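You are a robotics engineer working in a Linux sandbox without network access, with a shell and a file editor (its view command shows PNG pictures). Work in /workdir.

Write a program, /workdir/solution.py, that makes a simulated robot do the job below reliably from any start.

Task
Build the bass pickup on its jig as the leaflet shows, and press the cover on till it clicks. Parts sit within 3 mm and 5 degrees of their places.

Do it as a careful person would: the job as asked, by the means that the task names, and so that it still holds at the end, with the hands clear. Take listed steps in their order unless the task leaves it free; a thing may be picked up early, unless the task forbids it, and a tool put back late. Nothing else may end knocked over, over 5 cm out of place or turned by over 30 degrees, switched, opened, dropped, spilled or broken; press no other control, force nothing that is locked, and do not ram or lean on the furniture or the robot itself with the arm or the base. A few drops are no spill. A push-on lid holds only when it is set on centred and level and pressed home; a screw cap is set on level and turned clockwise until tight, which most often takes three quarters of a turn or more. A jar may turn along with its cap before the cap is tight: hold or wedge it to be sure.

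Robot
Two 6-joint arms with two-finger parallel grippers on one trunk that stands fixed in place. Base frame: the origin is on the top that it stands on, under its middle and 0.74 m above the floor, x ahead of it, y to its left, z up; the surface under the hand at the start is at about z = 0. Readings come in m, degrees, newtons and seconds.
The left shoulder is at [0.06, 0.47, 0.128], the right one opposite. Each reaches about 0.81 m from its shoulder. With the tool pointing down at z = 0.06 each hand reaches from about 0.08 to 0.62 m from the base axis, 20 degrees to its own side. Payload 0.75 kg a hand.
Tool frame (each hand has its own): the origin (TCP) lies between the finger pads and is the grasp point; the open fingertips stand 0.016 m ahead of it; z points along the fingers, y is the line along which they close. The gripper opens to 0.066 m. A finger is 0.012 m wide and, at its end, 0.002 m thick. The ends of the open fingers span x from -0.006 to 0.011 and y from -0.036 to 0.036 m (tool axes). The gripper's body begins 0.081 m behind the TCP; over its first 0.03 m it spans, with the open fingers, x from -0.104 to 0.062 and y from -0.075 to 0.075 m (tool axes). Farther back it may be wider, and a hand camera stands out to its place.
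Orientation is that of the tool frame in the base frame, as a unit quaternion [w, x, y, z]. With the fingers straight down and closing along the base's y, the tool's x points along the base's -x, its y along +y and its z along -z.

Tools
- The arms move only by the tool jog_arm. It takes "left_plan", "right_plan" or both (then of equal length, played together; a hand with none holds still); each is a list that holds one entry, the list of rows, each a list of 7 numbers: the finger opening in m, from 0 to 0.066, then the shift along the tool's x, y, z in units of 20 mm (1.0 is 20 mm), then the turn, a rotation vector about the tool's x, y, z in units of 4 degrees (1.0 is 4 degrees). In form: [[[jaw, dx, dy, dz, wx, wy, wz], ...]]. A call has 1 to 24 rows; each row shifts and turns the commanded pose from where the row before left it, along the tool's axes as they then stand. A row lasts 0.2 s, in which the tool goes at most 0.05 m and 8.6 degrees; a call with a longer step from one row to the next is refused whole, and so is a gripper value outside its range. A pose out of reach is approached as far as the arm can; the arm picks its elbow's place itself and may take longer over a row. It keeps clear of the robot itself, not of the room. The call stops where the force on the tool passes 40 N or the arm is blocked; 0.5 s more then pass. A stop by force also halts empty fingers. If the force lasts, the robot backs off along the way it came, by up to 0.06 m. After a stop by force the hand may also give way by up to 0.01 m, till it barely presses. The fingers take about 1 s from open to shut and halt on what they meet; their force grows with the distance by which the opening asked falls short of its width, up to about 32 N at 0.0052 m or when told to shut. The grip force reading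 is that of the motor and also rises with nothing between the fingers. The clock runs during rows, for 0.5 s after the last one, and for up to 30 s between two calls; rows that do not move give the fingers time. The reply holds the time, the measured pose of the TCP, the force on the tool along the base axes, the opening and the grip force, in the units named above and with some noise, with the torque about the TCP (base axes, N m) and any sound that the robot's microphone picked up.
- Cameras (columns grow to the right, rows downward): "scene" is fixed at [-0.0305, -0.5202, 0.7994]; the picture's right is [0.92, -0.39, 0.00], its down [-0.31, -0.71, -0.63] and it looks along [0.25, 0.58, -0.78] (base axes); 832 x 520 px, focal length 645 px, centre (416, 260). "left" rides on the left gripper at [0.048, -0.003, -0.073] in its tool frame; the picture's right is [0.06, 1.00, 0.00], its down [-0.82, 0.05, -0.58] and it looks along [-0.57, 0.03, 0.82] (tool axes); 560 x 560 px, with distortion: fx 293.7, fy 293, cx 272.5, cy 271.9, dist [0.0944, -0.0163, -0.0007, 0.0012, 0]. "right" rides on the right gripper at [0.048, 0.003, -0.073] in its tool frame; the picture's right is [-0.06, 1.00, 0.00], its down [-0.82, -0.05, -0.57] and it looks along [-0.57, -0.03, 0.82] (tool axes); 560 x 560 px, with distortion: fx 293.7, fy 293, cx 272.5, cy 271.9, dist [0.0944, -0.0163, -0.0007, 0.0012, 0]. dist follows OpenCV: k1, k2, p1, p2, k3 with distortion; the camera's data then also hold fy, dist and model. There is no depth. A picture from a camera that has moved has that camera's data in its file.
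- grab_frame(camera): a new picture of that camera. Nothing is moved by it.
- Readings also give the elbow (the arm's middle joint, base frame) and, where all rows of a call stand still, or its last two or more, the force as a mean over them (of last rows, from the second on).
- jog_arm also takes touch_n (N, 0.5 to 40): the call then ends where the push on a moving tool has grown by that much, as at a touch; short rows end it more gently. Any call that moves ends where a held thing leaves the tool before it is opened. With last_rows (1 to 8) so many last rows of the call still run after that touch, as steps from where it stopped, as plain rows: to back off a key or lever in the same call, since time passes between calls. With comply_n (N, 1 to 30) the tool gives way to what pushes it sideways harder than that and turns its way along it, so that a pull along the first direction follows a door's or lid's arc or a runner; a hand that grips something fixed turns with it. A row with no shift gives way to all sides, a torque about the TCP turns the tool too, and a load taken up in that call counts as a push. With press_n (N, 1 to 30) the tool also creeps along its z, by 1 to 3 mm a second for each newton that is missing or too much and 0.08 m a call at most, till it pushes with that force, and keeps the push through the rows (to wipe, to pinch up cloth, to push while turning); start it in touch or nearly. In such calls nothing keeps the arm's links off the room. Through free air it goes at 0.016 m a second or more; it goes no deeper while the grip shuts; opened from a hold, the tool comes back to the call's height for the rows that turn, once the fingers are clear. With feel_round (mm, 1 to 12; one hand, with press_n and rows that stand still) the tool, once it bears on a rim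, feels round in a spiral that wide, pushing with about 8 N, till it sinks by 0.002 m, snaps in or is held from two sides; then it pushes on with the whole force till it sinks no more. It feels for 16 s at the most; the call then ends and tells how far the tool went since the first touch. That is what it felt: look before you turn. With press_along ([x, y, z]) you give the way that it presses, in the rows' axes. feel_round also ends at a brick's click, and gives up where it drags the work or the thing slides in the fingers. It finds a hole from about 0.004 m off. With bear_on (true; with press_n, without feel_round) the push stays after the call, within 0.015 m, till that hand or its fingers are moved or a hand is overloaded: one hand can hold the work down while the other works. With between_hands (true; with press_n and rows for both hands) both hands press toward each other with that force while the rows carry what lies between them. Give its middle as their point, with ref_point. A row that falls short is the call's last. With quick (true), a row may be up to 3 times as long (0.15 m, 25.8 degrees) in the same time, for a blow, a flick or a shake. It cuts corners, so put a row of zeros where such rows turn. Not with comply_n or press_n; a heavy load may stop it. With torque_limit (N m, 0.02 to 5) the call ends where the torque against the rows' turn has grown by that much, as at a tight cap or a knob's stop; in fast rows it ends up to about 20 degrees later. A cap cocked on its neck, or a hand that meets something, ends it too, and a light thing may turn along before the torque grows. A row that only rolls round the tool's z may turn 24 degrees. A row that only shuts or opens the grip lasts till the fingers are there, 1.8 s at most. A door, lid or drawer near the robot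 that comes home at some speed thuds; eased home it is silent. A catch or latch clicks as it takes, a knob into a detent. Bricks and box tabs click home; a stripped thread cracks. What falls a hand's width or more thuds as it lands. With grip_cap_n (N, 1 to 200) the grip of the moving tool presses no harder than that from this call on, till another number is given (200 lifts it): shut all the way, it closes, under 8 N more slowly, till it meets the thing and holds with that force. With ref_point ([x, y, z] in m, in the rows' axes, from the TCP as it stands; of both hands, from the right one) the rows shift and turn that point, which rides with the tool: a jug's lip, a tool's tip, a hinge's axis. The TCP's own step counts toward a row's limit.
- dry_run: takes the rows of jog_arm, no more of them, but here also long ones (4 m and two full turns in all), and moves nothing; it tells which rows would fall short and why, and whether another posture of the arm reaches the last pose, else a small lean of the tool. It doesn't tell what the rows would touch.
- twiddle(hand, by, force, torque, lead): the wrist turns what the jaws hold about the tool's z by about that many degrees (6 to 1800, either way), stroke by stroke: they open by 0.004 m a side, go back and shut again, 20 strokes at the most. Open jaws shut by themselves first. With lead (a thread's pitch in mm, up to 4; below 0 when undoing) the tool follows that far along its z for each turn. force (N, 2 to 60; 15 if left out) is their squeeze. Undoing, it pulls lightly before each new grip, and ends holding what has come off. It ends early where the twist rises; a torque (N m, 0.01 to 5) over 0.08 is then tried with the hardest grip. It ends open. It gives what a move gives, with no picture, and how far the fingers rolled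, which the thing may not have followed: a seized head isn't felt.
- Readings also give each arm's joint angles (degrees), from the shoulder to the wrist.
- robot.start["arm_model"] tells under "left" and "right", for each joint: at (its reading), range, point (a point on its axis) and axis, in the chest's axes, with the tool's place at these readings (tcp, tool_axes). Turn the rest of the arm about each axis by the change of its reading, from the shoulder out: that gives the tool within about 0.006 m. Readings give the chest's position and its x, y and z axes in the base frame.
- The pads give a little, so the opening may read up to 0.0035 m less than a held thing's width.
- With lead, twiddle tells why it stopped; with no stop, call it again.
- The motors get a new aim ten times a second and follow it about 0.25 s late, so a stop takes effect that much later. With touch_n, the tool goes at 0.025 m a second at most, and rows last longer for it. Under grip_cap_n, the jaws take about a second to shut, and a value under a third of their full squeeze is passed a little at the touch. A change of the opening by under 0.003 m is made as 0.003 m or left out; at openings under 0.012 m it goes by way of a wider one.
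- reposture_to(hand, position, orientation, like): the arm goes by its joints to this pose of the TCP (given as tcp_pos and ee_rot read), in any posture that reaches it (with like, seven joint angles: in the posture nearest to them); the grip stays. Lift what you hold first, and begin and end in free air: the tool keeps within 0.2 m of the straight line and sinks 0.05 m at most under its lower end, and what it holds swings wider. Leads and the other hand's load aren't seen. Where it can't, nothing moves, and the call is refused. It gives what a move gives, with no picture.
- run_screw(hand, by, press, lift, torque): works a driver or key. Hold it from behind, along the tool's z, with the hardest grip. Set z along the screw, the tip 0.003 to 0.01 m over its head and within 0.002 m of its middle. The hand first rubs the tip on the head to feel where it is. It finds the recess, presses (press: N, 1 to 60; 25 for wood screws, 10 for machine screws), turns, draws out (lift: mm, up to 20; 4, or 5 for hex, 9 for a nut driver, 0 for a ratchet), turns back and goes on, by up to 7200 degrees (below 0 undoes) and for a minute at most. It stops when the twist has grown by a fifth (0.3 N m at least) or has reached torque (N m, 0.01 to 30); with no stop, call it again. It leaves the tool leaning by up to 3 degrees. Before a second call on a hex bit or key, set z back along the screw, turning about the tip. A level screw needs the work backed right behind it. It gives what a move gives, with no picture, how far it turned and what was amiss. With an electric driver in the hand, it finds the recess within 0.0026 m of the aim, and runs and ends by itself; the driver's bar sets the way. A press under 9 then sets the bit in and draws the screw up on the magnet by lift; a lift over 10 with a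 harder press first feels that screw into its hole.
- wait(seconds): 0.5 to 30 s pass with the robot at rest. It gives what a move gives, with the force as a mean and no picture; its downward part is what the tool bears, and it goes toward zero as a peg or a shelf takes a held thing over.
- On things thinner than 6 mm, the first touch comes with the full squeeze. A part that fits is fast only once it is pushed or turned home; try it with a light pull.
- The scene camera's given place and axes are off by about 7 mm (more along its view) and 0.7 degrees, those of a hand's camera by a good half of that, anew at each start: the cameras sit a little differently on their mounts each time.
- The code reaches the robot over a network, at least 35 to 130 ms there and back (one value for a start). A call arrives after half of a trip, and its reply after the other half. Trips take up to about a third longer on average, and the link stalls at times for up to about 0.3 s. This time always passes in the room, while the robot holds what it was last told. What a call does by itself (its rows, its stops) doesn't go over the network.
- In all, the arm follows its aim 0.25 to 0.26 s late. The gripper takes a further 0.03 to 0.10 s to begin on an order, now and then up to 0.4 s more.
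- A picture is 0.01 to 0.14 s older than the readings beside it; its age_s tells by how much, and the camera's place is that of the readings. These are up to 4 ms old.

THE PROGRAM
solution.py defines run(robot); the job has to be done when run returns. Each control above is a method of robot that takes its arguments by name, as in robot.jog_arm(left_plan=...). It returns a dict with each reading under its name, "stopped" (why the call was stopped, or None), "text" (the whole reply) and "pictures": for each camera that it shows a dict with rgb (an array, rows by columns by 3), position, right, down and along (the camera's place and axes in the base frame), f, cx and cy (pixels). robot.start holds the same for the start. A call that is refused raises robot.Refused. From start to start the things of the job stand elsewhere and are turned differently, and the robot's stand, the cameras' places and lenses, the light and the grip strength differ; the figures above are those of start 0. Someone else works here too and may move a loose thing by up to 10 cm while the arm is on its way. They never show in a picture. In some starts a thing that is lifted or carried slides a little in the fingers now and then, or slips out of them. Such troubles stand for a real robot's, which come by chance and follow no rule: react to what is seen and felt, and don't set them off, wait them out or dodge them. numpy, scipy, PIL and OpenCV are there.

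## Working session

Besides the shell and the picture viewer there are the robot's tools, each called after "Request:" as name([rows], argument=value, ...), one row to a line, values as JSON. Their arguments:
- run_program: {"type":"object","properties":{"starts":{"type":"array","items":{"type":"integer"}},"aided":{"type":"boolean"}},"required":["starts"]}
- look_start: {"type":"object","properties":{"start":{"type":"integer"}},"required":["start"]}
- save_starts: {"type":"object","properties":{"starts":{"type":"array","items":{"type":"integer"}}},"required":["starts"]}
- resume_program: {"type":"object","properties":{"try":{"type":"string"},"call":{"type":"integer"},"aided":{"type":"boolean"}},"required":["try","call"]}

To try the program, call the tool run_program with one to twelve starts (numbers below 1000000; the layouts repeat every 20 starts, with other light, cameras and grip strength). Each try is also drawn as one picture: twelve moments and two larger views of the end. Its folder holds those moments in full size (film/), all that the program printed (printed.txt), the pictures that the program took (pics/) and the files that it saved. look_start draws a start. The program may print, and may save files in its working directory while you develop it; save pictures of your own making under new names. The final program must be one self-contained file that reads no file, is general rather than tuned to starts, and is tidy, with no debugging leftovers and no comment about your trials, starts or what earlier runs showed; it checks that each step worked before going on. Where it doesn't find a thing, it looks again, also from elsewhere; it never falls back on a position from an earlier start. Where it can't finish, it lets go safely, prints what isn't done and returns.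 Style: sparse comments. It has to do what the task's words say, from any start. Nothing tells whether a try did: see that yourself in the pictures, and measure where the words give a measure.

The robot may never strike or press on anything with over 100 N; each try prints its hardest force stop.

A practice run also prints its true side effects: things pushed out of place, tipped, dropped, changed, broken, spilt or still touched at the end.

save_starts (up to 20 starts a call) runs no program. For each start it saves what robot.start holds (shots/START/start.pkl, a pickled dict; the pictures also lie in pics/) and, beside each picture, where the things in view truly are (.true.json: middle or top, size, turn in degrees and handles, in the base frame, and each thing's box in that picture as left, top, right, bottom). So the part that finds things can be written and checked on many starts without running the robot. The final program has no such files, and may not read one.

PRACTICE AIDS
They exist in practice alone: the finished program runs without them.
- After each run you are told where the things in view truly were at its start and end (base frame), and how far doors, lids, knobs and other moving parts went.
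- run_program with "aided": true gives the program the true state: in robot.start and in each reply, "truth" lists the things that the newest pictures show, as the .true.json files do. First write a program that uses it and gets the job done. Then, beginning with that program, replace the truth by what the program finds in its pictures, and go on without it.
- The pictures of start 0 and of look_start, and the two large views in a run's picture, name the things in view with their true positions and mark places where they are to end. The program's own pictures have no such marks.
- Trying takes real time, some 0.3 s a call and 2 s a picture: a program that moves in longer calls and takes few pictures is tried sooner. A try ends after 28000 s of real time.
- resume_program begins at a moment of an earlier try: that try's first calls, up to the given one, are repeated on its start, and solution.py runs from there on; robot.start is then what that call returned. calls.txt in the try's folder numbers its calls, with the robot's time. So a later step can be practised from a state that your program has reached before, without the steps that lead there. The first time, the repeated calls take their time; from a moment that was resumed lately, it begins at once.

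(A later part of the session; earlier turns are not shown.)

```bash
cd /workdir/dev; cat s_plan.py; cat s_find.py
```

```text
from s_arm import *
# ---- parts and the room round them

DOWN = np.diag([-1.0, 1.0, -1.0])


class Part:
    """A part of the pickup at pose T in the board frame."""

    SHAPES = {"baseplate": [PLATE], "magnet": [MAGNET], "coil": [COIL, WHOLE_COIL], "pole": [POLE, LYING_POLE], "cover": [COVER]}
    SIZES = {"baseplate": (22.5, 43.4, 3.45), "magnet": (5.5, 34.1, 2.4), "coil": (10.9, 42.0, 6.15),
             "pole": (4.75, 4.75, 10.0), "cover": (25.5, 46.5, 9.6)}

    def __init__(self, kind, T):
        self.kind, self.T, self.seated, self.score = kind, T, False, 0.0
        self.half = np.array(self.SIZES[kind])

    @property
    def centre(self):
        return apply(self.T, UP * self.half[2])

    @property
    def upright(self):
        return abs(self.T[2, 2]) > 0.7

    @property
    def shape(self):
        return self.SHAPES[self.kind][0 if self.upright else -1]

    @property
    def box(self):
        return self.T, self.half * [-1, -1.3 if self.kind == "baseplate" else -1, 0], self.half * [1, 1.3 if self.kind == "baseplate" else 1, 2]

    def stance(self):
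        """A frame under the part's middle with z up and y along its length, and its half sizes there."""
        up = int(np.abs(self.T[2, :3]).argmax())
        across, along = sorted({0, 1, 2} - {up}, key=lambda k: self.half[k])
        y, z = self.T[:3, along], self.T[:3, up] * np.sign(self.T[2, up])
        return pose(self.centre - z * self.half[up], np.c_[np.cross(y, z), y, z]), self.half[[across, along, up]]

    def lay(self, T):
        """Takes a new pose; parts with two like faces are counted the right way up."""
        self.T = T
        if self.kind == "pole" and not self.upright:
            y = unit(T[:3, 2] * [-1, -1, 0])
            self.T = pose(self.centre, np.c_[np.cross(y, UP), y, UP]) @ pose((0, 10, 0), rot("x", 90))
        elif T[2, 2] < -0.7 and self.kind in ("pole", "coil", "magnet"):
            self.T = T @ pose(UP * 2 * self.half[2], rot("y", 180))

    def blocks(self):
        """Upright blocks (pose of the top's middle, half sizes, rounding) that hold the part."""
        F, half = self.stance()
        if self.kind == "baseplate":
            boxes = PLATE.boxes + [(np.array([x, y, 0]) - 1.2, np.array([x + 1.2, y + 1.2, PIN_TOP])) for x in ROWS for y in (-38, 38)]
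            return [(F @ pose(np.r_[(a + b)[:2] / 2, b[2]]), (b - a)[:2] / 2, 0.0) for a, b in boxes]
        rounding = {"pole": 4.75, "coil": 7.0, "cover": 4.0}.get(self.kind, 0.0) * self.upright
        return [(F @ pose(UP * 2 * half[2]), half[:2] - rounding, rounding)]


def block(x, y, hx, hy, top, rounding=0.0):
    return pose((x, y, top)), np.array([hx, hy]) - rounding, rounding


SURFACES = [block(0, 0, 2000, 2000, 0), block(25.35, 0, 115, 280, BOARD_TOP), block(0, 0, 45, 75, JIG_TOP),
            block(-24.8, -189.25, 38.1, 71.3, 20.55, 5)]
FITTINGS = [block(0, y, 1.9, 1.9, JIG_TOP + 7.5, 1.9) for y in (-51.1, 51.1)]
FITTINGS += [block(x, y + d, hx, 3.5, z) for (x, y, z), hx, span in zip(RESTS.values(), (20, 10), (26, 20)) for d in (-span, span)]
ROBOT = [(0, 0, 55, 130)] + [(50, y, r, top) for y in (-470, 470) for r, top in ((105, 30), (60, 190))]


def ground(xy):
    """Height of the mat, board, jig or rack under these points."""
    xy = np.asarray(xy, float)[..., :2]
    return np.max([T[2, 3] * (np.abs(xy - T[:2, 3]) < half + r).all(-1) for T, half, r in SURFACES], 0)


def finger_points():
    rows = []
    for h in (0, 2.5, 5, 8, 12, 16, 21, 27, 34, 43, 56):
        for x in np.linspace(-1.2 - 0.363 * h, 8.8 + 0.2 * h, 3 + int(h / 14)):
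            rows += [(x, y, 16 - h) for y in np.linspace(0.1 * h, 2 + 0.44 * h, 2 + int(h / 22))]
    return np.array(rows)


def body_points():
    corners = np.array([(62, 0), (62, 45), (35, 75), (-45, 75), (-104, 40), (-104, 0)], float)
    rim = np.vstack([np.linspace(a, b, 4)[:-1] for a, b in zip(corners, corners[1:])] + [corners[-1:]])
    rim = np.vstack([rim, rim * [1, -1]])
    layers = ((1.0, -81), (0.6, -81), (1.0, -125), (0.55, -200))
    return np.vstack([np.c_[rim * scale, np.full(len(rim), z)] for scale, z in layers] + [[(62, y, -62) for y in (-22, 0, 22)]])


FINGER_POINTS, BODY_POINTS = finger_points(), body_points()


class Room:
    """What a hand has to keep clear of."""

    def __init__(self, parts, leaflet, trunk):
        blocks = SURFACES + FITTINGS + [b for part in parts for b in part.blocks()]
        self.top = max(T[2, 3] + np.abs(T[2, :2]) @ (half + r) for T, half, r in blocks)
        blocks += [block(trunk[0] + x, trunk[1] + y, r, r, top, r) for x, y, r, top in ROBOT]
        self.back = np.array([inv(b[0]) for b in blocks])
        self.half, self.rounding = np.array([b[1] for b in blocks]), np.array([b[2] for b in blocks])
        self.leaflet, self.trunk = leaflet, trunk

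    def beside(self, P, headroom):
        """Least distance sideways from the points to anything that they don't pass over."""
        local = np.einsum("bij,pj->bpi", self.back[:, :3, :3], P) + self.back[:, None, :3, 3]
        b, p = np.nonzero(local[..., 2] < headroom)
        out = np.abs(local[b, p, :2]) - self.half[b]
        near = np.linalg.norm(np.maximum(out, 0), axis=1) + np.minimum(out.max(1, initial=-99), 0) - self.rounding[b]
        face = apply(inv(self.leaflet), P)
        before = -face[(np.abs(face[:, 1]) < 225) & (face[:, 2] < 310), 0]
        return min(near.min(initial=99), before.min(initial=99))

    def clearance(self, T, opening):
        """Room round the hand at pose T; its body needs more than its fingers."""
        F = FINGER_POINTS + [0, opening / 2, 0]
        F, body = np.vstack([F, F * [1, -1, 1]]), apply(T, BODY_POINTS)
        fingers = self.beside(apply(T, F), 0.4 + 0.06 * (16 - F[:, 2]))
        behind = (body[:, 0] - self.trunk[0] - 20)[np.abs(body[:, 1] - self.trunk[1]) < 380].min(initial=99)
        return min(fingers, self.beside(body, 6.0) - 3, behind)


def strain(arm, T):
    """How near a pose is to the arm's limits: 0 is easy, infinity is out of reach."""
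    q = arm.joints_for(T)
    if q is None:
        return np.inf
    stretch = np.linalg.norm(apply(arm.chain.forward(q), arm.chain.wrist) - arm.chain.shoulder)
    spare = np.r_[np.degrees(np.minimum(q - arm.chain.range[:, 0], arm.chain.range[:, 1] - q)) / 4 - 1,
                  np.degrees(WAIST_LIMIT - q[0]) * 2 - 0.6, (594 - stretch) / 6, (stretch - 170) / 20,
                  np.degrees(q[4]) / 8 - 1.5, 8 - np.degrees(abs(q[3])) / 12]
    return np.inf if spare.min() < 0 else float((np.maximum(1 - spare / 3, 0) ** 2).sum())


def hand_at(tip, heading, pitch=0.0, roll=0.0):
    """Tool pose with the fingertips at a point and the camera looking toward the heading."""
    R = rot("z", heading) @ DOWN @ rot("y", pitch) @ rot("x", roll)
    return pose(np.asarray(tip, float) - R @ TIP, R)


def outward(arm, point):
    """The heading from the arm's shoulder to a point."""
    d = np.asarray(point)[:2] - (arm.chain.shoulder + arm.cal.x[:3])[:2]
    return np.degrees(np.arctan2(d[1], d[0]))


def viewpoint(arm, room, point, distance, twist=0.0):
    """A pose whose picture shows the point clear of the fingers, and its cost."""
    best = (np.inf, None)
    choices = sorted((abs(turned) / 40 + np.hypot(pitch, roll) / 10, turned, pitch, roll) for turned in (0, -40, 40, -80, 80)
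                     for pitch in (0, -12, 12, -24, 24) for roll in (0, -8, 8, -16, 16, -26, 26, -36, 36))
    for cost, turned, pitch, roll in choices:
        if cost >= best[0]:
            break
        T = hand_at(point, outward(arm, point) + twist + turned, pitch, roll) @ pose((0, 0, -distance))
        cost += strain(arm, T)
        if cost < best[0] and room.clearance(T, 66) > 12:
            best = (cost, T)
    return best


# ---- choosing a grasp

# How far below a part's top the fingertips go, the best first
DEPTHS = {"baseplate": (5.2, 3.8, 2.8), "magnet": (3.6, 2.8), "coil": (6.5, 3.7), "pole": (9.0, 7.5, 6.7), "cover": (9.0, 6.0)}
# How high over its seat a part first meets what guides it, and how high it may be let go
ENTRY = {"baseplate": (7.5, 4.2), "magnet": (4.8, 1.6), "coil": (6.3, 4.3), "pole": (17.1, 10.0), "cover": (17.5, 9.0)}
HOVER = 42.0


def grasps(part):
    """Ways to hold a part, the plainest first: cost, tool pose, and what tells the grasp apart in the hand."""
    F, (hx, _, hz) = part.stance()
    headings, rolls, shifts, pitches = (90, 270), (0, -4, 4, -8, 8, -12, 12, -17, 17), (0, -11, 11), (0, -7, 7, -14, 14, -21, 21, -28, 28)
    if part.kind == "pole":
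        rolls, shifts, pitches = (0,) if part.upright else (0, -7, 7, -14, 14), (0,), (0, -9, 9, -18, 18, -27, 27, -33, -38, 36, 44)
        headings = range(0, 360, 15) if part.upright else headings
    found = []
    for k, depth in enumerate(DEPTHS[part.kind][:1] if part.kind == "pole" and part.upright else DEPTHS[part.kind]):
        for heading, pitch, roll, shift in itertools.product(headings, pitches, rolls, shifts):
            height = 2 * hz - depth - hx * np.sin(np.radians(abs(roll))) + 2.5 * np.sin(np.radians(abs(pitch)))
            T = F @ hand_at((0, shift, height), heading, pitch, roll)
            cost = 0.4 * k + abs(roll) / 5 + abs(shift) / 12 + abs(pitch) / 25 + (angle(-T[:3, 2], UP) / 25) ** 2 + max(pitch, 0) / 20
            found.append((cost, T, (pitch, roll, shift, depth, 0 if part.kind == "pole" and part.upright else heading)))
    return sorted(found, key=lambda grasp: grasp[0])


def likenesses(part, T):
    """The poses in which a part looks as it does at T."""
    middle = pose(UP * part.half[2])
    turns = [rot("z", a) for a in range(0, 360, 15 if part.kind == "pole" and abs(T[2, 2]) > 0.7 else 180)]
    if part.kind == "pole":
        turns = [R @ rot("x", a) for R in turns for a in (0, 180)]
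    return [T @ middle @ pose(R=R) @ inv(middle) for R in turns]


def awkward(arm, T):
    """Cost of working at a tool pose and of hovering over it."""
    facing = rot("z", outward(arm, T[:3, 3]))[:, 0]
    cost = strain(arm, T)
    return cost if cost == np.inf else max(cost, strain(arm, raised(T, HOVER))) + (angle(unit(-T[:3, 0] * [1, 1, 0]), facing) / 110) ** 2


def landing(arm, room, part, hold, goals, limit=np.inf):
    """The best goal for a held part: cost, its pose, and the height at which the fingers stop."""
    best = (limit, None, None)
    opening = 2 * part.stance()[1][0] + 7
    for cost, goal, highest in goals:
        T = goal @ inv(hold)
        if cost >= best[0] or T[2, 2] > -0.55:
            continue
        cost += awkward(arm, T)
        for stop in np.arange(0, highest + 0.01, 0.5) if cost < best[0] else ():
            spare = room.clearance(raised(T, stop), opening)
            if spare > 1.2:
                cost += max(0, 3 - spare) / 3 + 0.5 * stop / max(highest, 1)
                best = min(best, (cost, goal, stop), key=lambda option: option[0])
                break
    return best


class Plan:
    def __init__(self, cost, arm=None, hold=None, opening=None, goal=None):
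        self.cost, self.arm, self.hold, self.opening, self.goal = cost, arm, hold, opening, goal


def plan_move(arms, room, part, goals, shunned=(), limit=14.0):
    """The best way to take a part to one of the goals, each a cost, a pose and a height to let go from."""
    best, landings, width = Plan(limit), {}, 2 * part.stance()[1][0]
    for base, T, key in grasps(part):
        if base >= best.cost:
            break
        gaps = None
        for arm in arms:
            cost = base + 0.3 * arm.parked + sum(side == arm.side and np.linalg.norm(gap(T, S) * [1, 1, 1, 60, 60, 60]) < 14 for side, S in shunned)
            cost += landings.get((arm.side, key), (0,))[0]
            if cost >= best.cost or cost + (here := awkward(arm, T)) >= best.cost:
                continue
            if gaps is None:
                gaps = [(min(room.clearance(T, width + 2 * g), g - 1), g) for g in (6.0, 3.5)]
            spare, g = max(gaps)
            if spare < 0.8:
                break
            hold = inv(T) @ part.T
            if (arm.side, key) not in landings:
                landings[arm.side, key] = landing(arm, room, part, hold, goals)
                cost += landings[arm.side, key][0]
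            cost += here + max(0, 4 - spare) / 1.5
            if cost < best.cost:
                best = Plan(cost, arm, hold, min(width + 2 * g, 66), landings[arm.side, key][1])
    return best if best.arm else None
from s_plan import *
# ---- finding things


def stripe_places(view):
    """Places where the middle of the jig's red stripe may be, the likeliest first."""
    r, g, b = np.moveaxis(view.img, 2, 0)
    red = ((r - g > 0.3 * r) & (np.abs(g - b) < 0.2 * r) & (r > 50) & (view.free > 0)).astype(np.uint8)
    count, labels = cv2.connectedComponents(cv2.morphologyEx(red, cv2.MORPH_CLOSE, np.ones((7, 7), np.uint8)))
    places = []
    for k in range(1, count):
        uv = np.argwhere(labels == k)[:, ::-1]
        P = view.on_plane(uv, JIG_TOP)[:, :2].astype(np.float32)
        middle, sides, _ = cv2.minAreaRect(P)
        if len(uv) > 80 and min(sides) < 25 and 35 < np.ptp(P[:, 1]) < 200:
            hidden = max(140 - max(sides), 0) / 2
            places += [(-len(uv), middle[0], middle[1] + d) for d in ((-hidden, hidden) if hidden > 8 else (0,))]
    return [np.array(place[1:]) for place in sorted(places)[:5]]


def find_leaflet(views):
    guess = LEAFLET_PLACE
    fits = [fit(views, LEAFLET, guess, spread([15, 50, 0.5], [0.3, 1, 4]), 25, [(BOARD, pose())], nudge(guess, np.r_[0, y, 0, 0, 0, 0]))
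            for y in (-80, -50, -20, 10, 40)]
    best = max(fits, key=lambda found: found.score)
    return best.T if best.score > 0.5 else nudge(guess, np.r_[-15, 0, 0, 0, 0, 0])


def unmasked(view, boxes, margin=1):
    """Where the picture is free of these boxes, each a pose with its low and high corner."""
    hidden = np.zeros_like(view.free)
    for T, low, high in boxes:
        grid = np.stack(np.meshgrid(*np.linspace(low, high, 5).T), -1).reshape(-1, 3)
        C = apply(inv(view.T) @ T, grid)
        uv = np.clip(view.pixels(C[C[:, 2] > 10]), -5000, 5000).astype(np.int32)
        if len(uv) > 2:
            cv2.fillConvexPoly(hidden, cv2.convexHull(uv), 255)
    return view.free & ~cv2.dilate(hidden, np.ones((2 * margin + 1,) * 2, np.uint8))


class Chart:
    """The direction of edges at a given height, seen from above and averaged over views."""

    def __init__(self, views, masks, low, high, z, step):
        self.low, self.step = np.array(low, float), step
        X, Y = np.meshgrid(*(np.arange(a, b, step) for a, b in zip(low, high)), indexing="ij")
        self.P = np.dstack([X, Y, np.full_like(X, z, float)])
        self.field, self.weight = np.zeros(X.shape + (2,), np.float32), np.zeros(X.shape, np.float32)
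        for view, mask in zip(views, masks):
            ray = (view.T[:3, 3] - self.P).astype(np.float32)
            far = np.linalg.norm(ray, axis=2)
            C = -ray @ view.T[:3, :3].astype(np.float32)
            uv = view.pixels(C).astype(np.float32)
            seen = (view.sample(mask, uv) > 250) & (C[..., 2] > 10)
            weight = cv2.erode(seen.astype(np.float32), np.ones((3, 3))) * (ray[..., 2] / far) ** 4 / np.maximum(far / 220, 1) ** 2
            shrink = step * view.f / (view.T[2, 3] - z)
            img = view.sample(cv2.GaussianBlur(view.img, (0, 0), 0.4 * shrink), uv)
            gx, gy = (cv2.Sobel(img, -1, *d, scale=1 / 8) for d in ((0, 1), (1, 0)))
            xx, yy, xy = ((a * b).sum(2) for a, b in ((gx, gx), (gy, gy), (gx, gy)))
            level = (1.5 + 0.02 * img.mean(2)) ** 2
            self.field += np.dstack([xx - yy, 2 * xy]) * (weight / (xx + yy + level))[..., None]
            self.weight += weight
        self.field /= self.weight[..., None] + 0.08

    def scores(self, outline, yaw):
        """How well the edges (rows of x, y, their direction and weight) match at each place."""
        xy = outline[:, :2] @ rot("z", yaw)[:2, :2].T / self.step
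        n = int(np.abs(xy).max()) + 2
        normal = 2 * (outline[:, 2] + np.radians(yaw + 90))
        total = 0
        for k, wave in enumerate((np.cos, np.sin)):
            kernel = np.zeros((2 * n + 1, 2 * n + 1), np.float32)
            np.add.at(kernel, tuple(np.round(xy + n).astype(int).T), wave(normal) * outline[:, 3])
            total = total + cv2.filter2D(self.field[..., k], -1, kernel, borderType=cv2.BORDER_CONSTANT)
        return total / outline[outline[:, 3] > 0, 3].sum()

    def peaks(self, outline, yaws, allowed, least, apart):
        stack = np.array([self.scores(outline, yaw) for yaw in yaws])
        best = stack.max(0) * allowed
        top = (best > least) & (best >= cv2.dilate(best, np.ones((int(apart / self.step) | 1,) * 2)))
        return [(float(best[i, j]), self.P[i, j], yaws[stack[:, i, j].argmax()]) for i, j in np.argwhere(top)]


def outline_of(shape, above):
    D = shape.data[shape.data[:, 2] > above]
    return np.c_[D[:, :2], np.arctan2(D[:, 4], D[:, 3]), np.ones(len(D))]


def box_outline(hx, hy):
    """A long box, whose sides must not go on beyond its ends."""
    s = Shape(1.0)
    s.rect((0, 0, 0), hx, hy)
    beyond = [(x, i * (hy + d), np.pi / 2, -1) for x in (-hx, hx) for i in (-1, 1) for d in np.arange(3, 3 + hy / 2)]
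    return np.vstack([outline_of(s, -1), beyond])


# Ways to lie: kind, turn, height of the middle and of the outline, the outline, the chart's step, the yaws, the least match
LIES = [("cover", np.eye(3), 9.6, 19.2, outline_of(COVER, 19), 2.0, np.arange(0, 180, 5), 0.25),
        ("baseplate", np.eye(3), 3.45, 6.6, outline_of(PLATE, 1), 2.0, np.arange(0, 180, 4), 0.25),
        ("coil", np.eye(3), 6.15, 12.3, outline_of(COIL, 12), 1.5, np.arange(0, 180, 4), 0.25),
        ("coil", rot("y", 90), 10.9, 21.8, box_outline(6.1, 39), 1.5, np.arange(0, 180, 4), 0.3),
        ("magnet", np.eye(3), 2.4, 4.75, box_outline(5.5, 34), 1.5, np.arange(0, 180, 4), 0.35),
        ("pole", np.eye(3), 10.0, 19.6, outline_of(POLE, 19), 0.8, [0], 0.36),
        ("pole", rot("x", 90), 4.75, 7.5, box_outline(3.2, 10), 1.0, np.arange(0, 180, 12), 0.54)]
COUNTS = {"baseplate": 1, "magnet": 1, "coil": 2, "pole": 8, "cover": 1}
LEVELS = (0.0, BOARD_TOP, 20.55, JIG_TOP)
MARKS = [(pose((-37.4, 0, JIG_TOP)), (-5, -71, 0), (5, 71, 1))]
MARKS += [(T, (*-(half + r), -8), (*(half + r), 0)) for T, half, r in FITTINGS]


def blockers(parts, but=None):
    return [(BOARD, pose())] + [(part.shape, part.T) for part in parts if part is not but]


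def best_views(views, point):
    def appeal(view):
        ray = view.T[:3, 3] - point
        return view.clear(view.project(point)) * ray[2] ** 2 / np.linalg.norm(ray) ** 3

    return [view for view in sorted(views, key=appeal)[-3:] if appeal(view) > 0.25 * max(map(appeal, views))]


def measure(views, part, others, reach=6.0, doubt=4.0):
    """Fits a part's pose: resting level where it is thought to be, or else tipped."""
    def attempt(prior, start=None):
        return fit(views, part.shape, part.T, prior, reach, others, start)

    views = best_views(views, part.centre)
    level = np.abs(part.T[2, :3]).max() > 0.999
    best = attempt(spread([doubt, doubt, 0.25], [0.25, 0.25, 2 * doubt]) if level else spread([doubt, doubt, 1.5], [2, 2, 2 * doubt]))
    if part.kind != "pole" and best.score < 0.8:
        for tip in ((0, 0), (12, 0), (-12, 0), (0, 12), (0, -12)):
            R = turn(np.radians([*tip, 0]))
            found = attempt(spread(6, 9), pose(part.centre + R @ (part.T[:3, 3] - part.centre), R @ part.T[:3, :3]))
            best = found if found.score > best.score + (0.1 if level else 0.02) else best
    for view in views:  #DBG
        note_item(view, part.shape, best.T)  #DBG
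    return best


def colour_fits(views, part):
    """Whether the part's top is lighter than a hole, as dark as the magnet, or as red as a coil's winding."""
    F, half = part.stance()
    P = apply(F, [(0, y, 2 * half[2]) for y in np.linspace(-0.7, 0.7, 9) * half[1]])
    colours = [view.sample(view.img, view.project(P)[None])[0] / np.median(view.img[view.free > 0]) for view in views]
    r, g, b = np.median(np.vstack(colours), 0) if colours else (1, 1, 1)
    part.colour = np.array([r, g, b])  #DBG
    if part.kind == "pole":
        return b > 0.62
    return max(r, g, b) < 0.95 if part.kind == "magnet" else part.kind != "coil" or part.upright or r > 1.45 * g


def overlap(a, b):
    F, half = b.stance()
    return (np.abs(apply(inv(F), a.centre) - UP * half[2]) < half + [3, 3, 1]).all()


def detect(views, known, scenery, low=(-210, -400), high=(280, 330), levels=LEVELS[:2]):
    """Parts that the views show besides the known ones."""
    found = []
    for kind, R, middle, top, outline, step, yaws, least in LIES:
        have = [part for part in known + found if part.kind == kind]
        if kind != "pole" and sum(part.score > 0.7 for part in have) >= COUNTS[kind]:
            continue
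        masks = [unmasked(view, scenery + MARKS + [part.box for part in known + found]) for view in views]
        peaks = []
        for level in levels:
            chart = Chart(views, masks, low, high, level + top, step)
            allowed = ground(chart.P) == level
            if level == BOARD_TOP and kind == "pole":
                allowed |= (np.abs(chart.P[..., None, :2] - RACK_HOLES) < 1.5).all(-1).any(-1)
            allowed = cv2.dilate(allowed.astype(np.uint8), np.ones((5, 5), np.uint8))
            peaks += [(*peak, level) for peak in chart.peaks(outline, yaws, allowed, least, 9 if kind == "pole" else 25)]
        for match, at, yaw, level in sorted(peaks, key=lambda peak: -peak[0])[:24 if kind == "pole" else 6]:
            part = Part(kind, pose(np.r_[at[:2], level + middle], rot("z", yaw) @ R) @ pose(-UP * Part.SIZES[kind][2]))
            if not any(overlap(part, other) for other in known + found):
                fitted = measure(views, part, blockers(known + found))
                part.T, part.score, part.match = fitted.T, fitted.score, match
                if fitted.score > 0.5 and colour_fits(best_views(views, part.centre), part) and not any(overlap(part, other) for other in known + found):
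                    found.append(part)
    return found
```

```bash
cd /workdir/dev; cat x3.py; echo ------; cat x2.py; echo ------; cat dbg.py; echo -----; cat lay.py; echo -----; cat t1.py; echo ----; cat t3.py; echo ----; cat t5.py; echo ----; cat t6.py; echo ---; cat rv.py; echo ---; cat vis.py; cat x_base.py
```

```text
from s_find import *
SURVEY = {"left": [(20, 20, 0), (-60, 80, 25), (100, 110, -15), (-50, 230, 0), (90, 260, -15)],
     "right": [(20, -20, 0), (100, -110, 15), (-70, -110, -25), (-70, -220, 0), (100, -240, 15), (-60, -320, 0), (70, -340, -15)]}
def park(arm):
    at = arm.chain.shoulder * [1, 0.9, 0] + [260, 0, 230] + arm.cal.x[:3]
    arm.move(hand_at(at, outward(arm, at)), jaw=66)
def find_board(arm):
    side = np.sign(arm.chain.shoulder[1])
    for x, y, heading in ((205, 10, 90), (200, 70, 90), (260, 40, 110), (200, -40, 80), (260, 140, 50)):
        arm.cal, arm.offset = Calibration(arm.chain, np.zeros(3)), np.zeros(6)
        arm.move(hand_at((x, y * side, 200), -heading * side))
        view = arm.picture(); arm.find_fingers(view); arm.mask_fingers(view)
        view.T = arm.pose @ arm.mount
        for middle in stripe_places(view):
            log("stripe", middle)
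            arm.cal = Calibration(arm.chain, np.r_[-middle - [37.4, 0], 0])
            if arm.locate(view, shape=STRIPE) and arm.locate(view, tries=16):
                return
    raise Trouble("no jig")
def main(robot):
    arms = [Arm(robot, s) for s in ("left", "right")]
    for a in arms[::-1]:
        a.find_fingers(View(robot.start["pictures"][a.side])); a.sync()
    park(arms[1])
    for a in arms:
        find_board(a)
        room = Room([], (165, 0), a.cal.x[:2])
        for x, y, twist in SURVEY[a.side]:
            cost, T = viewpoint(a, room, (x, y, 13), 150, twist)
            log("view", x, y, cost)
            if T is not None:
                a.move(T); v = a.look(tries=4); a.find_fingers(copy.copy(v))
        log(a.side, a.cal.x[:3], np.degrees(a.cal.x[3:]))
        if a.side == "left": park(a)
import copy
DRY = True
def run(robot):
    try: main(robot)
    finally: dump()
------
def up(T, z): return nudge(T, np.r_[0, 0, z, 0, 0, 0])
PLACED = []
def nm(shape): return [k for k, v in globals().items() if v is shape and k.isupper()][0]
def see(v, shape, T, prior, reach=6, blockers=()):
    f = fit(v, shape, T, prior, reach, blockers); note_item(v, nm(shape), f.T); log('  see', nm(shape), f.score, f.count, gap(f.T, T) * DEG); return f.T
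def pick(a, shape, T, yaw, ztip, jaw, lift=45):
    a.move(up(a.pose, max(0, 95 - a.pose[2, 3])), tool_at(np.r_[T[:2, 3], 80], yaw), tool_at(T[:3, 3] + [0, 0, 38], yaw), jaw=66)
    v = a.look(PLACED); T = see(v, shape, T, spread([3, 3, .3], [.3, .3, 3]), 10)
    if shape is not POLE: yaw = yaw + (np.degrees(np.arctan2(T[1, 1], T[0, 1])) - yaw + 90) % 180 - 90
    G = tool_at(T[:3, 3] + [0, 0, ztip], yaw)
    a.move(up(G, 14), jaw=jaw); a.settle(up(G, 14), 1.5, 3)
    a.move(G, mm=6); a.settle(G, 1.2, 0.9)
    a.grip(0); log('width', a.width)
    H = inv(a.pose) @ T
    a.move(up(G, 8), mm=6); a.move(up(G, lift))
    v = a.look(PLACED + [(shape, a.pose @ H)]); H = inv(a.pose) @ see(v, shape, a.pose @ H, spread(1.5, 2))
    return H
def place(a, shape, H, support, S, rel, entry, need, jaw, mode):
    def goal():
        c = [S @ rel @ pose(R=rot('z', k)) @ inv(H) for k in ((0, 180) if shape is not POLE else np.arange(0, 360, 5))]
        return min(c, key=lambda G: np.linalg.norm(rotvec(G[:3, :3] @ R0.T)))
    R0 = a.pose[:3, :3]; G = goal()
    a.move(up(a.pose, max(0, up(G, entry + 22)[2, 3] - a.pose[2, 3])), up(G, entry + 22), up(G, entry + 6))
    others = [p for p in PLACED if p[0] is not support]
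    v = a.look(PLACED + [(shape, a.pose @ H)])
    H = inv(a.pose) @ see(v, shape, a.pose @ H, spread(1, 1.5))
    S = see(v, support, S, spread([.6, .6, .3], [.2, .2, .4]), 4, others + [(shape, a.pose @ H)])
    G = goal()
    def state(tag):
        d = gap(a.pose @ H, G @ H) * DEG; log(tag, d, a.reply[a.side + '_force']); return d
    a.move(up(G, entry + 2.5), mm=5); a.settle(up(G, entry + 2.5), 0.7, 1.5, 4)
    if mode == 'own':
        push = np.r_[0, 0, max(entry - need - 1.5, -2), 0, 0, 0]
        for k in range(10):
            a.move(nudge(G, push), mm=2.5, rest=0, free=False); d = state('push')
            if d[2] < entry - need + 0.8: break
            push[:2] -= unit(d[:2]) * 1.2
    else:
        a.send([a.command] * 2, press_n=8, feel_round=3); state('felt'); log(a.reply['text'][:0])
        a.command = a.command_for(a.q, a.q)
    v = a.look(PLACED + [(shape, a.pose @ H)]); T = see(v, shape, a.pose @ H, spread(1, 1.5)); log('in hand', gap(T, S @ rel)[:3])
    a.grip(jaw); state('open')
    a.move(up(a.pose, 12), mm=6, free=False); a.move(up(G, 40), jaw=66)
    if mode != 'own': a.sync()
    v = a.look(PLACED + [(shape, G @ H)]); T = see(v, shape, G @ H, spread([1, 1, 1], [1, 1, 1]), 6, PLACED)
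    PLACED.append((shape, T)); return T
def main(robot):
    L, R = setup(robot, (251, 5))
    warm(L, 1)
    H = pick(L, PLATE, pose((-45, 206, 20.5)), -90, 1.5, 62)
    P = place(L, PLATE, H, JIG_PINS, pose(), pose((0, 0, JIG_TOP)), 8, 6, 58, 'own')
    H = pick(L, MAGNET, pose((31, 206, 20.5)), -90, 0.8, 25)
    place(L, MAGNET, H, PLATE, P, pose((0, 0, FLOOR)), 2, 2, 18, 'own')
    H = pick(L, COIL, pose((127, 67, 13), rot('z', 166.5)), -103.5, 6.5, 40)
    C1 = place(L, COIL, H, PLATE, P, pose((11.5, 0, LEDGE)), 6.3, 4, 30, 'own')
    H = pick(L, POLE, pose((17, 116, 13)), -90, 11, 25)
    place(L, POLE, H, COIL, C1, pose((0, 28.5, FLOOR - LEDGE)), 17, 6, 16, 'own')
    H = pick(L, POLE, pose((-110, 123, 0)), -90, 11, 25)
    place(L, POLE, H, COIL, C1, pose((0, 9.5, FLOOR - LEDGE)), 17, 6, 16, 'feel')
    H = pick(L, COIL, pose((125, -63, 13), rot('z', 89)), -1, 8.8, 40)
    L.move(up(L.pose, 30)); L.move(tool_at((0, 0, 100), -90))
    C2 = place(L, COIL, H, PLATE, P, pose((-11.5, 0, LEDGE)), 6.3, 2.5, 28, 'own')
------
import numpy as np, cv2, pickle
np.set_printoptions(suppress=True, linewidth=200, precision=2)
DEG = np.array([1, 1, 1, 57.3, 57.3, 57.3])
DB = dict(moves=[], views=[], text=[], t=0.0)
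def log(*a):
    s = "%6.1f " % DB["t"] + " ".join("%.2f" % x if isinstance(x, (float, np.floating)) else str(x) for x in a)
    DB["text"].append(s)
    if DB.get("echo"): print(s)
    else:
        with open("dbg.txt", "a") as f: f.write(s + "\n")
def note_move(arm, tag):
    r = arm.reply; DB["t"] = r.get("time", 0)
    DB["moves"].append(dict(side=arm.side, t=DB["t"], q=arm.q.copy(), cmd=arm.command.copy(), synced=arm.synced, tag=tag, width=arm.width, jaw=arm.jaw, force=r.get(arm.side + "_force"), mean=r.get(arm.side + "_mean force")))
    extra = [k for k in r if not k.startswith(("left", "right", "chest")) and k not in ("stopped", "time", "text", "pictures", "truth", "stops so far")]
    if extra: log("   reply:", [(k, r[k]) for k in extra])
def note_picture(arm, view):
    view.name = "v%d" % len(DB["views"])
    DB["views"].append(dict(side=arm.side, q=arm.q.copy(), width=arm.width, f=view.f, c=view.c, t=DB["t"], mount=arm.mount.copy(), T=None, items=[], jpg=cv2.imencode(".jpg", view.rgb, [1, 97, cv2.IMWRITE_JPEG_SAMPLING_FACTOR, cv2.IMWRITE_JPEG_SAMPLING_FACTOR_444])[1]))
    view.note = DB["views"][-1]
def note_pose(view):
    view.note["T"] = view.T.copy(); view.note["free"] = cv2.imencode(".png", view.free)[1]
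def note_item(view, shape, T):
    import sys
    G = sys.modules["s_shapes"].__dict__ if "s_shapes" in sys.modules else globals()
    if hasattr(view, "note"): view.note["items"].append(([k for k, v in G.items() if v is shape and k.isupper()][0], T.copy()))
def dump():
    pickle.dump(DB, open("db.pkl", "wb"))
-----
import json,glob,numpy as np,cv2
def things(s):
    out=[]
    for f in sorted(glob.glob('/workdir/shots/%d/pics/000_*.true.json'%s)):
        for t in json.load(open(f))['things']:
            if not any(o['name']==t['name'] and np.allclose(o['centre'],t['centre'],atol=1e-4) for o in out): out.append(t)
    return out
if __name__=='__main__':
    from sheet import sheet
    ims=[]
    for s in range(20):
        T=things(s); im=np.full((330,480,3),255,np.uint8); k=0.48
        P=lambda x,y:(int(240-y*k),int(300-x*k))
        for t in [t for t in T if 'size' in t and 'yaw' in t]:
            c=np.array(t['centre'])*1000; sz=np.array(t['size'])*1000; a=np.radians(t['yaw']); n=t['name']
            R=np.array([[np.cos(a),-np.sin(a)],[np.sin(a),np.cos(a)]])
            pts=np.array([P(*(c[:2]+R@(sz[:2]/2*[i,j]))) for i,j in((1,1),(1,-1),(-1,-1),(-1,1))])
            col={'pole piece':(0,0,255),'pickup coil':(200,120,0),'pickup cover':(0,0,0)}.get(n,(150,150,150))
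            if t['tilt']>5: col=(255,0,0)
            cv2.polylines(im,[pts],True,col,1)
        for y in(470,-470): cv2.circle(im,P(60,y),30,(0,160,0),1)
        cv2.circle(im,P(0,0),3,(0,160,0),1)
        ims.append(im)
        print(s,sum(t['name']=='pole piece' for t in T),sum(t['name']=='pickup coil' for t in T),sum(t['name']=='pickup cover' for t in T),sorted({t['name'] for t in T if not t['name'].startswith(('pickup','pole','bar','bass'))}))
    sheet(ims[:12],'a.png',4); sheet(ims[12:],'b.png',4,labels=list(range(12,20)))
-----
from rv import *
from s_find import *
import time
class R: pass
def fake(s,side):
    r=R(); r.start=pickle.load(open('/workdir/shots/%d/start.pkl'%s,'rb')); return Arm(r,side)
if __name__=='__main__':
  DB['echo']=True
  d=loaddb(13); arm=fake(9,'left')
  for i in (0,1):
    v=view(d,i); v.note={}; v.free=cv2.erode(np.full_like(v.free,255),np.ones((61,61),np.uint8),borderValue=0); arm.q=v.n['q']; arm.mount=v.mount; arm.cal=Calibration(arm.chain,np.zeros(3)); arm.offset*=0; arm.mask_fingers(v); v.T=arm.pose@arm.mount
    for m in stripe_places(v):
        t=time.time(); print(m); arm.cal = Calibration(arm.chain, np.r_[-m - [37.4, 0], 0])
        if arm.locate(v, shape=STRIPE) and arm.locate(v, tries=16): print('ok',arm.cal.x[:3],time.time()-t); break
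----
from t1 import *
from lay import things
RUNS=['14_9','15_22','15_23','15_24','15_26','15_27','15_33','15_36']
def load(r):
    d=loaddb(r); V=[view(d,i) for i in range(len(d['views'])) if d['views'][i]['T'] is not None]
    s=int(r.split('_')[1])%20; T=things(s); p=[t for t in T if t['name']=='pickup baseplate'][0]; j=np.array(p['centre'])*1000-[-45,205,0]; j[2]=0
    for t in T: t['c']=np.array(t['centre'])*1000-j
    return V,T,j
if __name__=='__main__':
  for r in RUNS:
    V,T,j=load(r); t=time.time()
    L=pose((183,0,0),rot('y',20))
    fs=[fit(V,LEAFLET,L,spread([12,40,.3],[.3,1,4]),25,[(BOARD,pose())],nudge(L,np.r_[0,y,0,0,0,0])) for y in (-50,-15,20)]
    f=max(fs,key=lambda f:f.score); print(r,np.array([f.score for f in fs]),f.count,gap(f.T,L)*DEG,[(x['c'][:2],x['yaw']) for x in T if 'leaf' in x['name']],round(time.time()-t,1))
----
from t3 import *
NAME={'cover':'pickup cover','baseplate':'pickup baseplate','coil':'pickup coil','magnet':'bar magnet','pole':'pole piece'}
def standins(j):
    return [(pose(-j),np.array(a,float),np.array(b,float)) for a,b in (((-55,-55,0),(55,55,70)),((-80,365,0),(165,575,40)),((-80,-575,0),(165,-365,40)))]
if __name__=='__main__':
  for r in (sys.argv[1:] or RUNS):
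    V,T,j=load(r); L=find_leaflet(V)
    if r=='15_27': V=V[6:]
    masks=[unmasked(v,[(L,*LEAFLET.boxes[0])]+standins(j)) for v in V]; print(r)
    for kind,R,mid,top,outl,step,yaws in LIES:
        t=time.time(); c=[]
        for g in ((0,13) if kind not in('baseplate','magnet') else (21,)):
            ch=Chart(V,masks,(-210,-400),(280,330),g+top,step)
            ok=cv2.dilate((ground(ch.P)==g).astype(np.uint8),np.ones((5,5)))>0 if g!=21 else 1
            c+=ch.peaks(outl,yaws,ok,0.12,9 if kind=='pole' else 25)
        c.sort(key=lambda x:-x[0]); tr=[x for x in T if x['name']==NAME[kind] and (x['tilt']>45)==(R[2,2]<.5)]
        hit=[max([x[0] for x in c if np.linalg.norm(x[1][:2]-u['c'][:2])<7] or [0]) for u in tr]
        false=[x for x in c if all(np.linalg.norm(x[1][:2]-u['c'][:2])>=7 for u in tr)][:3]
        print('  %-9s %d'%(kind,R[2,2]<.5),np.sort(hit),'false',' '.join('%.2f(%d,%d)'%(x[0],x[1][0],x[1][1]) for x in false),'%.1fs'%(time.time()-t))
----
from t5 import *
for r in (sys.argv[1:] or RUNS):
    V,T,j=load(r); L=find_leaflet(V); t=time.time()
    if r=='15_27': V=V[:1]+V[6:]
    known=[Part(k,pose(RESTS[k])) for k in RESTS]
    for p in known: f=measure(V,p,blockers([])); p.T,p.score=f.T,f.score
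    F=detect(V,known,[(L,*LEAFLET.boxes[0])]+standins(j)); print(r,'%.0fs'%(time.time()-t),)
    used=[]; good=[];bad=[]
    for p in F:
        m=[u for u in T if u['name']==NAME[p.kind] and np.linalg.norm(u['c']-p.centre)<8]
        tag='%s%s %.2f/%.2f'%(p.kind[:3],'' if p.upright else '_',p.match,p.score)+(str(p.colour) if p.kind=='pole' else '')
        if m: used.append(m[0])
        if m and p.upright and p.score>.57 and (p.kind!='pole' or p.colour[2]>.95): pass
        elif m: good.append(tag+' e%.1f'%np.linalg.norm(m[0]['c']-p.centre)+(' t%.0f/%d'%(np.degrees(np.arccos(np.abs(p.T[2,:3]).max())),m[0]['tilt']) if p.kind=='cover' else ''))
        else: bad.append(tag+str(np.round(p.centre).astype(int)))
    print('  ok',' | '.join(good)); print('  false',' | '.join(bad)); print('  missed',[(u['name'],u['c'],u['tilt']) for u in T if u['name'] in('pole piece','pickup coil','pickup cover') and not any(u is x for x in used)])
---
"""view loader for db.pkl"""
from s_arm import *
import s_shapes as SH, glob, sys
from sheet import sheet
from vis import draw, rectify
def rundir(n):
    n=str(n).split('_'); return sorted(glob.glob('/workdir/runs/%03d_start%s'%(int(n[0]),n[1] if n[1:] else '*')))[0]
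def loaddb(n): return pickle.load(open(rundir(n)+'/db.pkl','rb'))
def view(d,i):
    n=d['views'][i]; v=View(dict(rgb=cv2.imdecode(n['jpg'],1),f=n['f'],cx=n['c'][0],cy=n['c'][1],right=[1,0,0],down=[0,1,0],along=[0,0,1],position=[0,0,0]))
    if n['T'] is not None: v.T=n['T']; v.free=cv2.imdecode(n['free'],0)
    v.n=n; v.name='v%d'%i; v.mount=n['mount']; return v
def show(d,ids,cols=3,S=1,crop=None,over=True,out='/workdir/dev/a.png'):
    ims=[]
    for i in ids:
        v=view(d,i); im=draw(v,[(getattr(SH,k),T) for k,T in v.n['items']] if over else [],S)
        if crop: im=im[int(crop[2]*S):int(crop[3]*S),int(crop[0]*S):int(crop[1]*S)]
        ims.append(im)
    sheet(ims,out,cols,labels=list(ids))
if __name__=='__main__':
    a=sys.argv; o=dict(x.split('=') for x in a[2:] if '=' in x)
    show(loaddb(a[1]),[int(x) for x in a[2:] if '=' not in x],int(o.get('c',3)),float(o.get('s',1)),eval(o.get('crop','None')),int(o.get('o',1)))
---
from s_fit import *
from sheet import sheet
import pickle
np.set_printoptions(suppress=True,linewidth=200,precision=2)
def draw(view,items,S=2,blockers=()):
    im=cv2.resize(view.rgb,None,fx=S,fy=S,interpolation=cv2.INTER_CUBIC)
    for shape,T in items:
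        e=Edges(view,shape,T,3.0,blockers)
        if not e.count: continue
        for p,a in zip(e.uv,e.agreement()):
            cv2.circle(im,(int(((p[0]+.5)*S-.5)*16),int(((p[1]+.5)*S-.5)*16)),int(16*max(0.7,S*.4)),(0,255,0) if a>.4 else (255,0,255),-1,cv2.LINE_AA,4)
    return im
def rectify(view,x0,x1,y0,y1,z,s,grid=10):
    X,Y=np.meshgrid(np.arange(x0,x1,1/s),np.arange(y0,y1,1/s),indexing='ij')
    uv=view.project(np.dstack([X,Y,0*X+z])).astype(np.float32)
    im=cv2.remap(view.rgb,uv[...,0],uv[...,1],cv2.INTER_CUBIC)
    if grid:
        for x in range(int(np.ceil(x0/grid))*grid,int(x1),grid):
            for y in range(int(np.ceil(y0/grid))*grid,int(y1),grid): cv2.circle(im,(int((y-y0)*s),int((x-x0)*s)),1,(0,0,255),-1)
            cv2.putText(im,str(x),(0,int((x-x0)*s)+4),0,.35,(0,0,255))
        for y in range(int(np.ceil(y0/grid/2))*grid*2,int(y1),grid*2): cv2.putText(im,str(y),(int((y-y0)*s)-10,im.shape[0]-4),0,.35,(0,0,255))
    return im
def darkmask(v):
    m=(v.img.max(2)<70).astype(np.uint8); n,l=cv2.connectedComponents(cv2.morphologyEx(m,cv2.MORPH_OPEN,np.ones((5,5),np.uint8)))
    f=np.isin(l,[x for x in set(l[500:520,20:60].ravel())|set(l[500:520,500:540].ravel()) if x]); f[:190]=0
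    v.free[cv2.dilate(f.astype(np.uint8),np.ones((9,9),np.uint8))>0]=0
DOWN = np.diag([-1.0, 1.0, -1.0])
def tool_at(p, yaw, lean=(0, 0)):
    R = turn(np.radians([-lean[1], lean[0], 0])) @ rot("z", yaw) @ DOWN
    return pose(np.array(p, float) - R @ TIP, R)
def setup(robot, jig):
    arms = [Arm(robot, s) for s in ("left", "right")]
    for a, s in zip(arms, (1, -1)):
        a.cal = Calibration(a.chain, np.array([-jig[0], -jig[1], 0.]))
        v = View(robot.start["pictures"][a.side]); a.find_fingers(v)
        a.sync(); a.move(tool_at((0, s * 300, 170), 0))
    return arms
def warm(a, s):
    for k, (p, yaw) in enumerate((((0, s * 20, 150), -90 * s), ((0, s * 120, 130), -90 * s), ((-40, s * 40, 130), 0), ((20, s * 130, 110), -45 * s))):
        a.move(tool_at(p, yaw)); a.look(tries=25 if k == 0 else 5)
def run(robot):
    try: main(robot)
    finally: dump()
```

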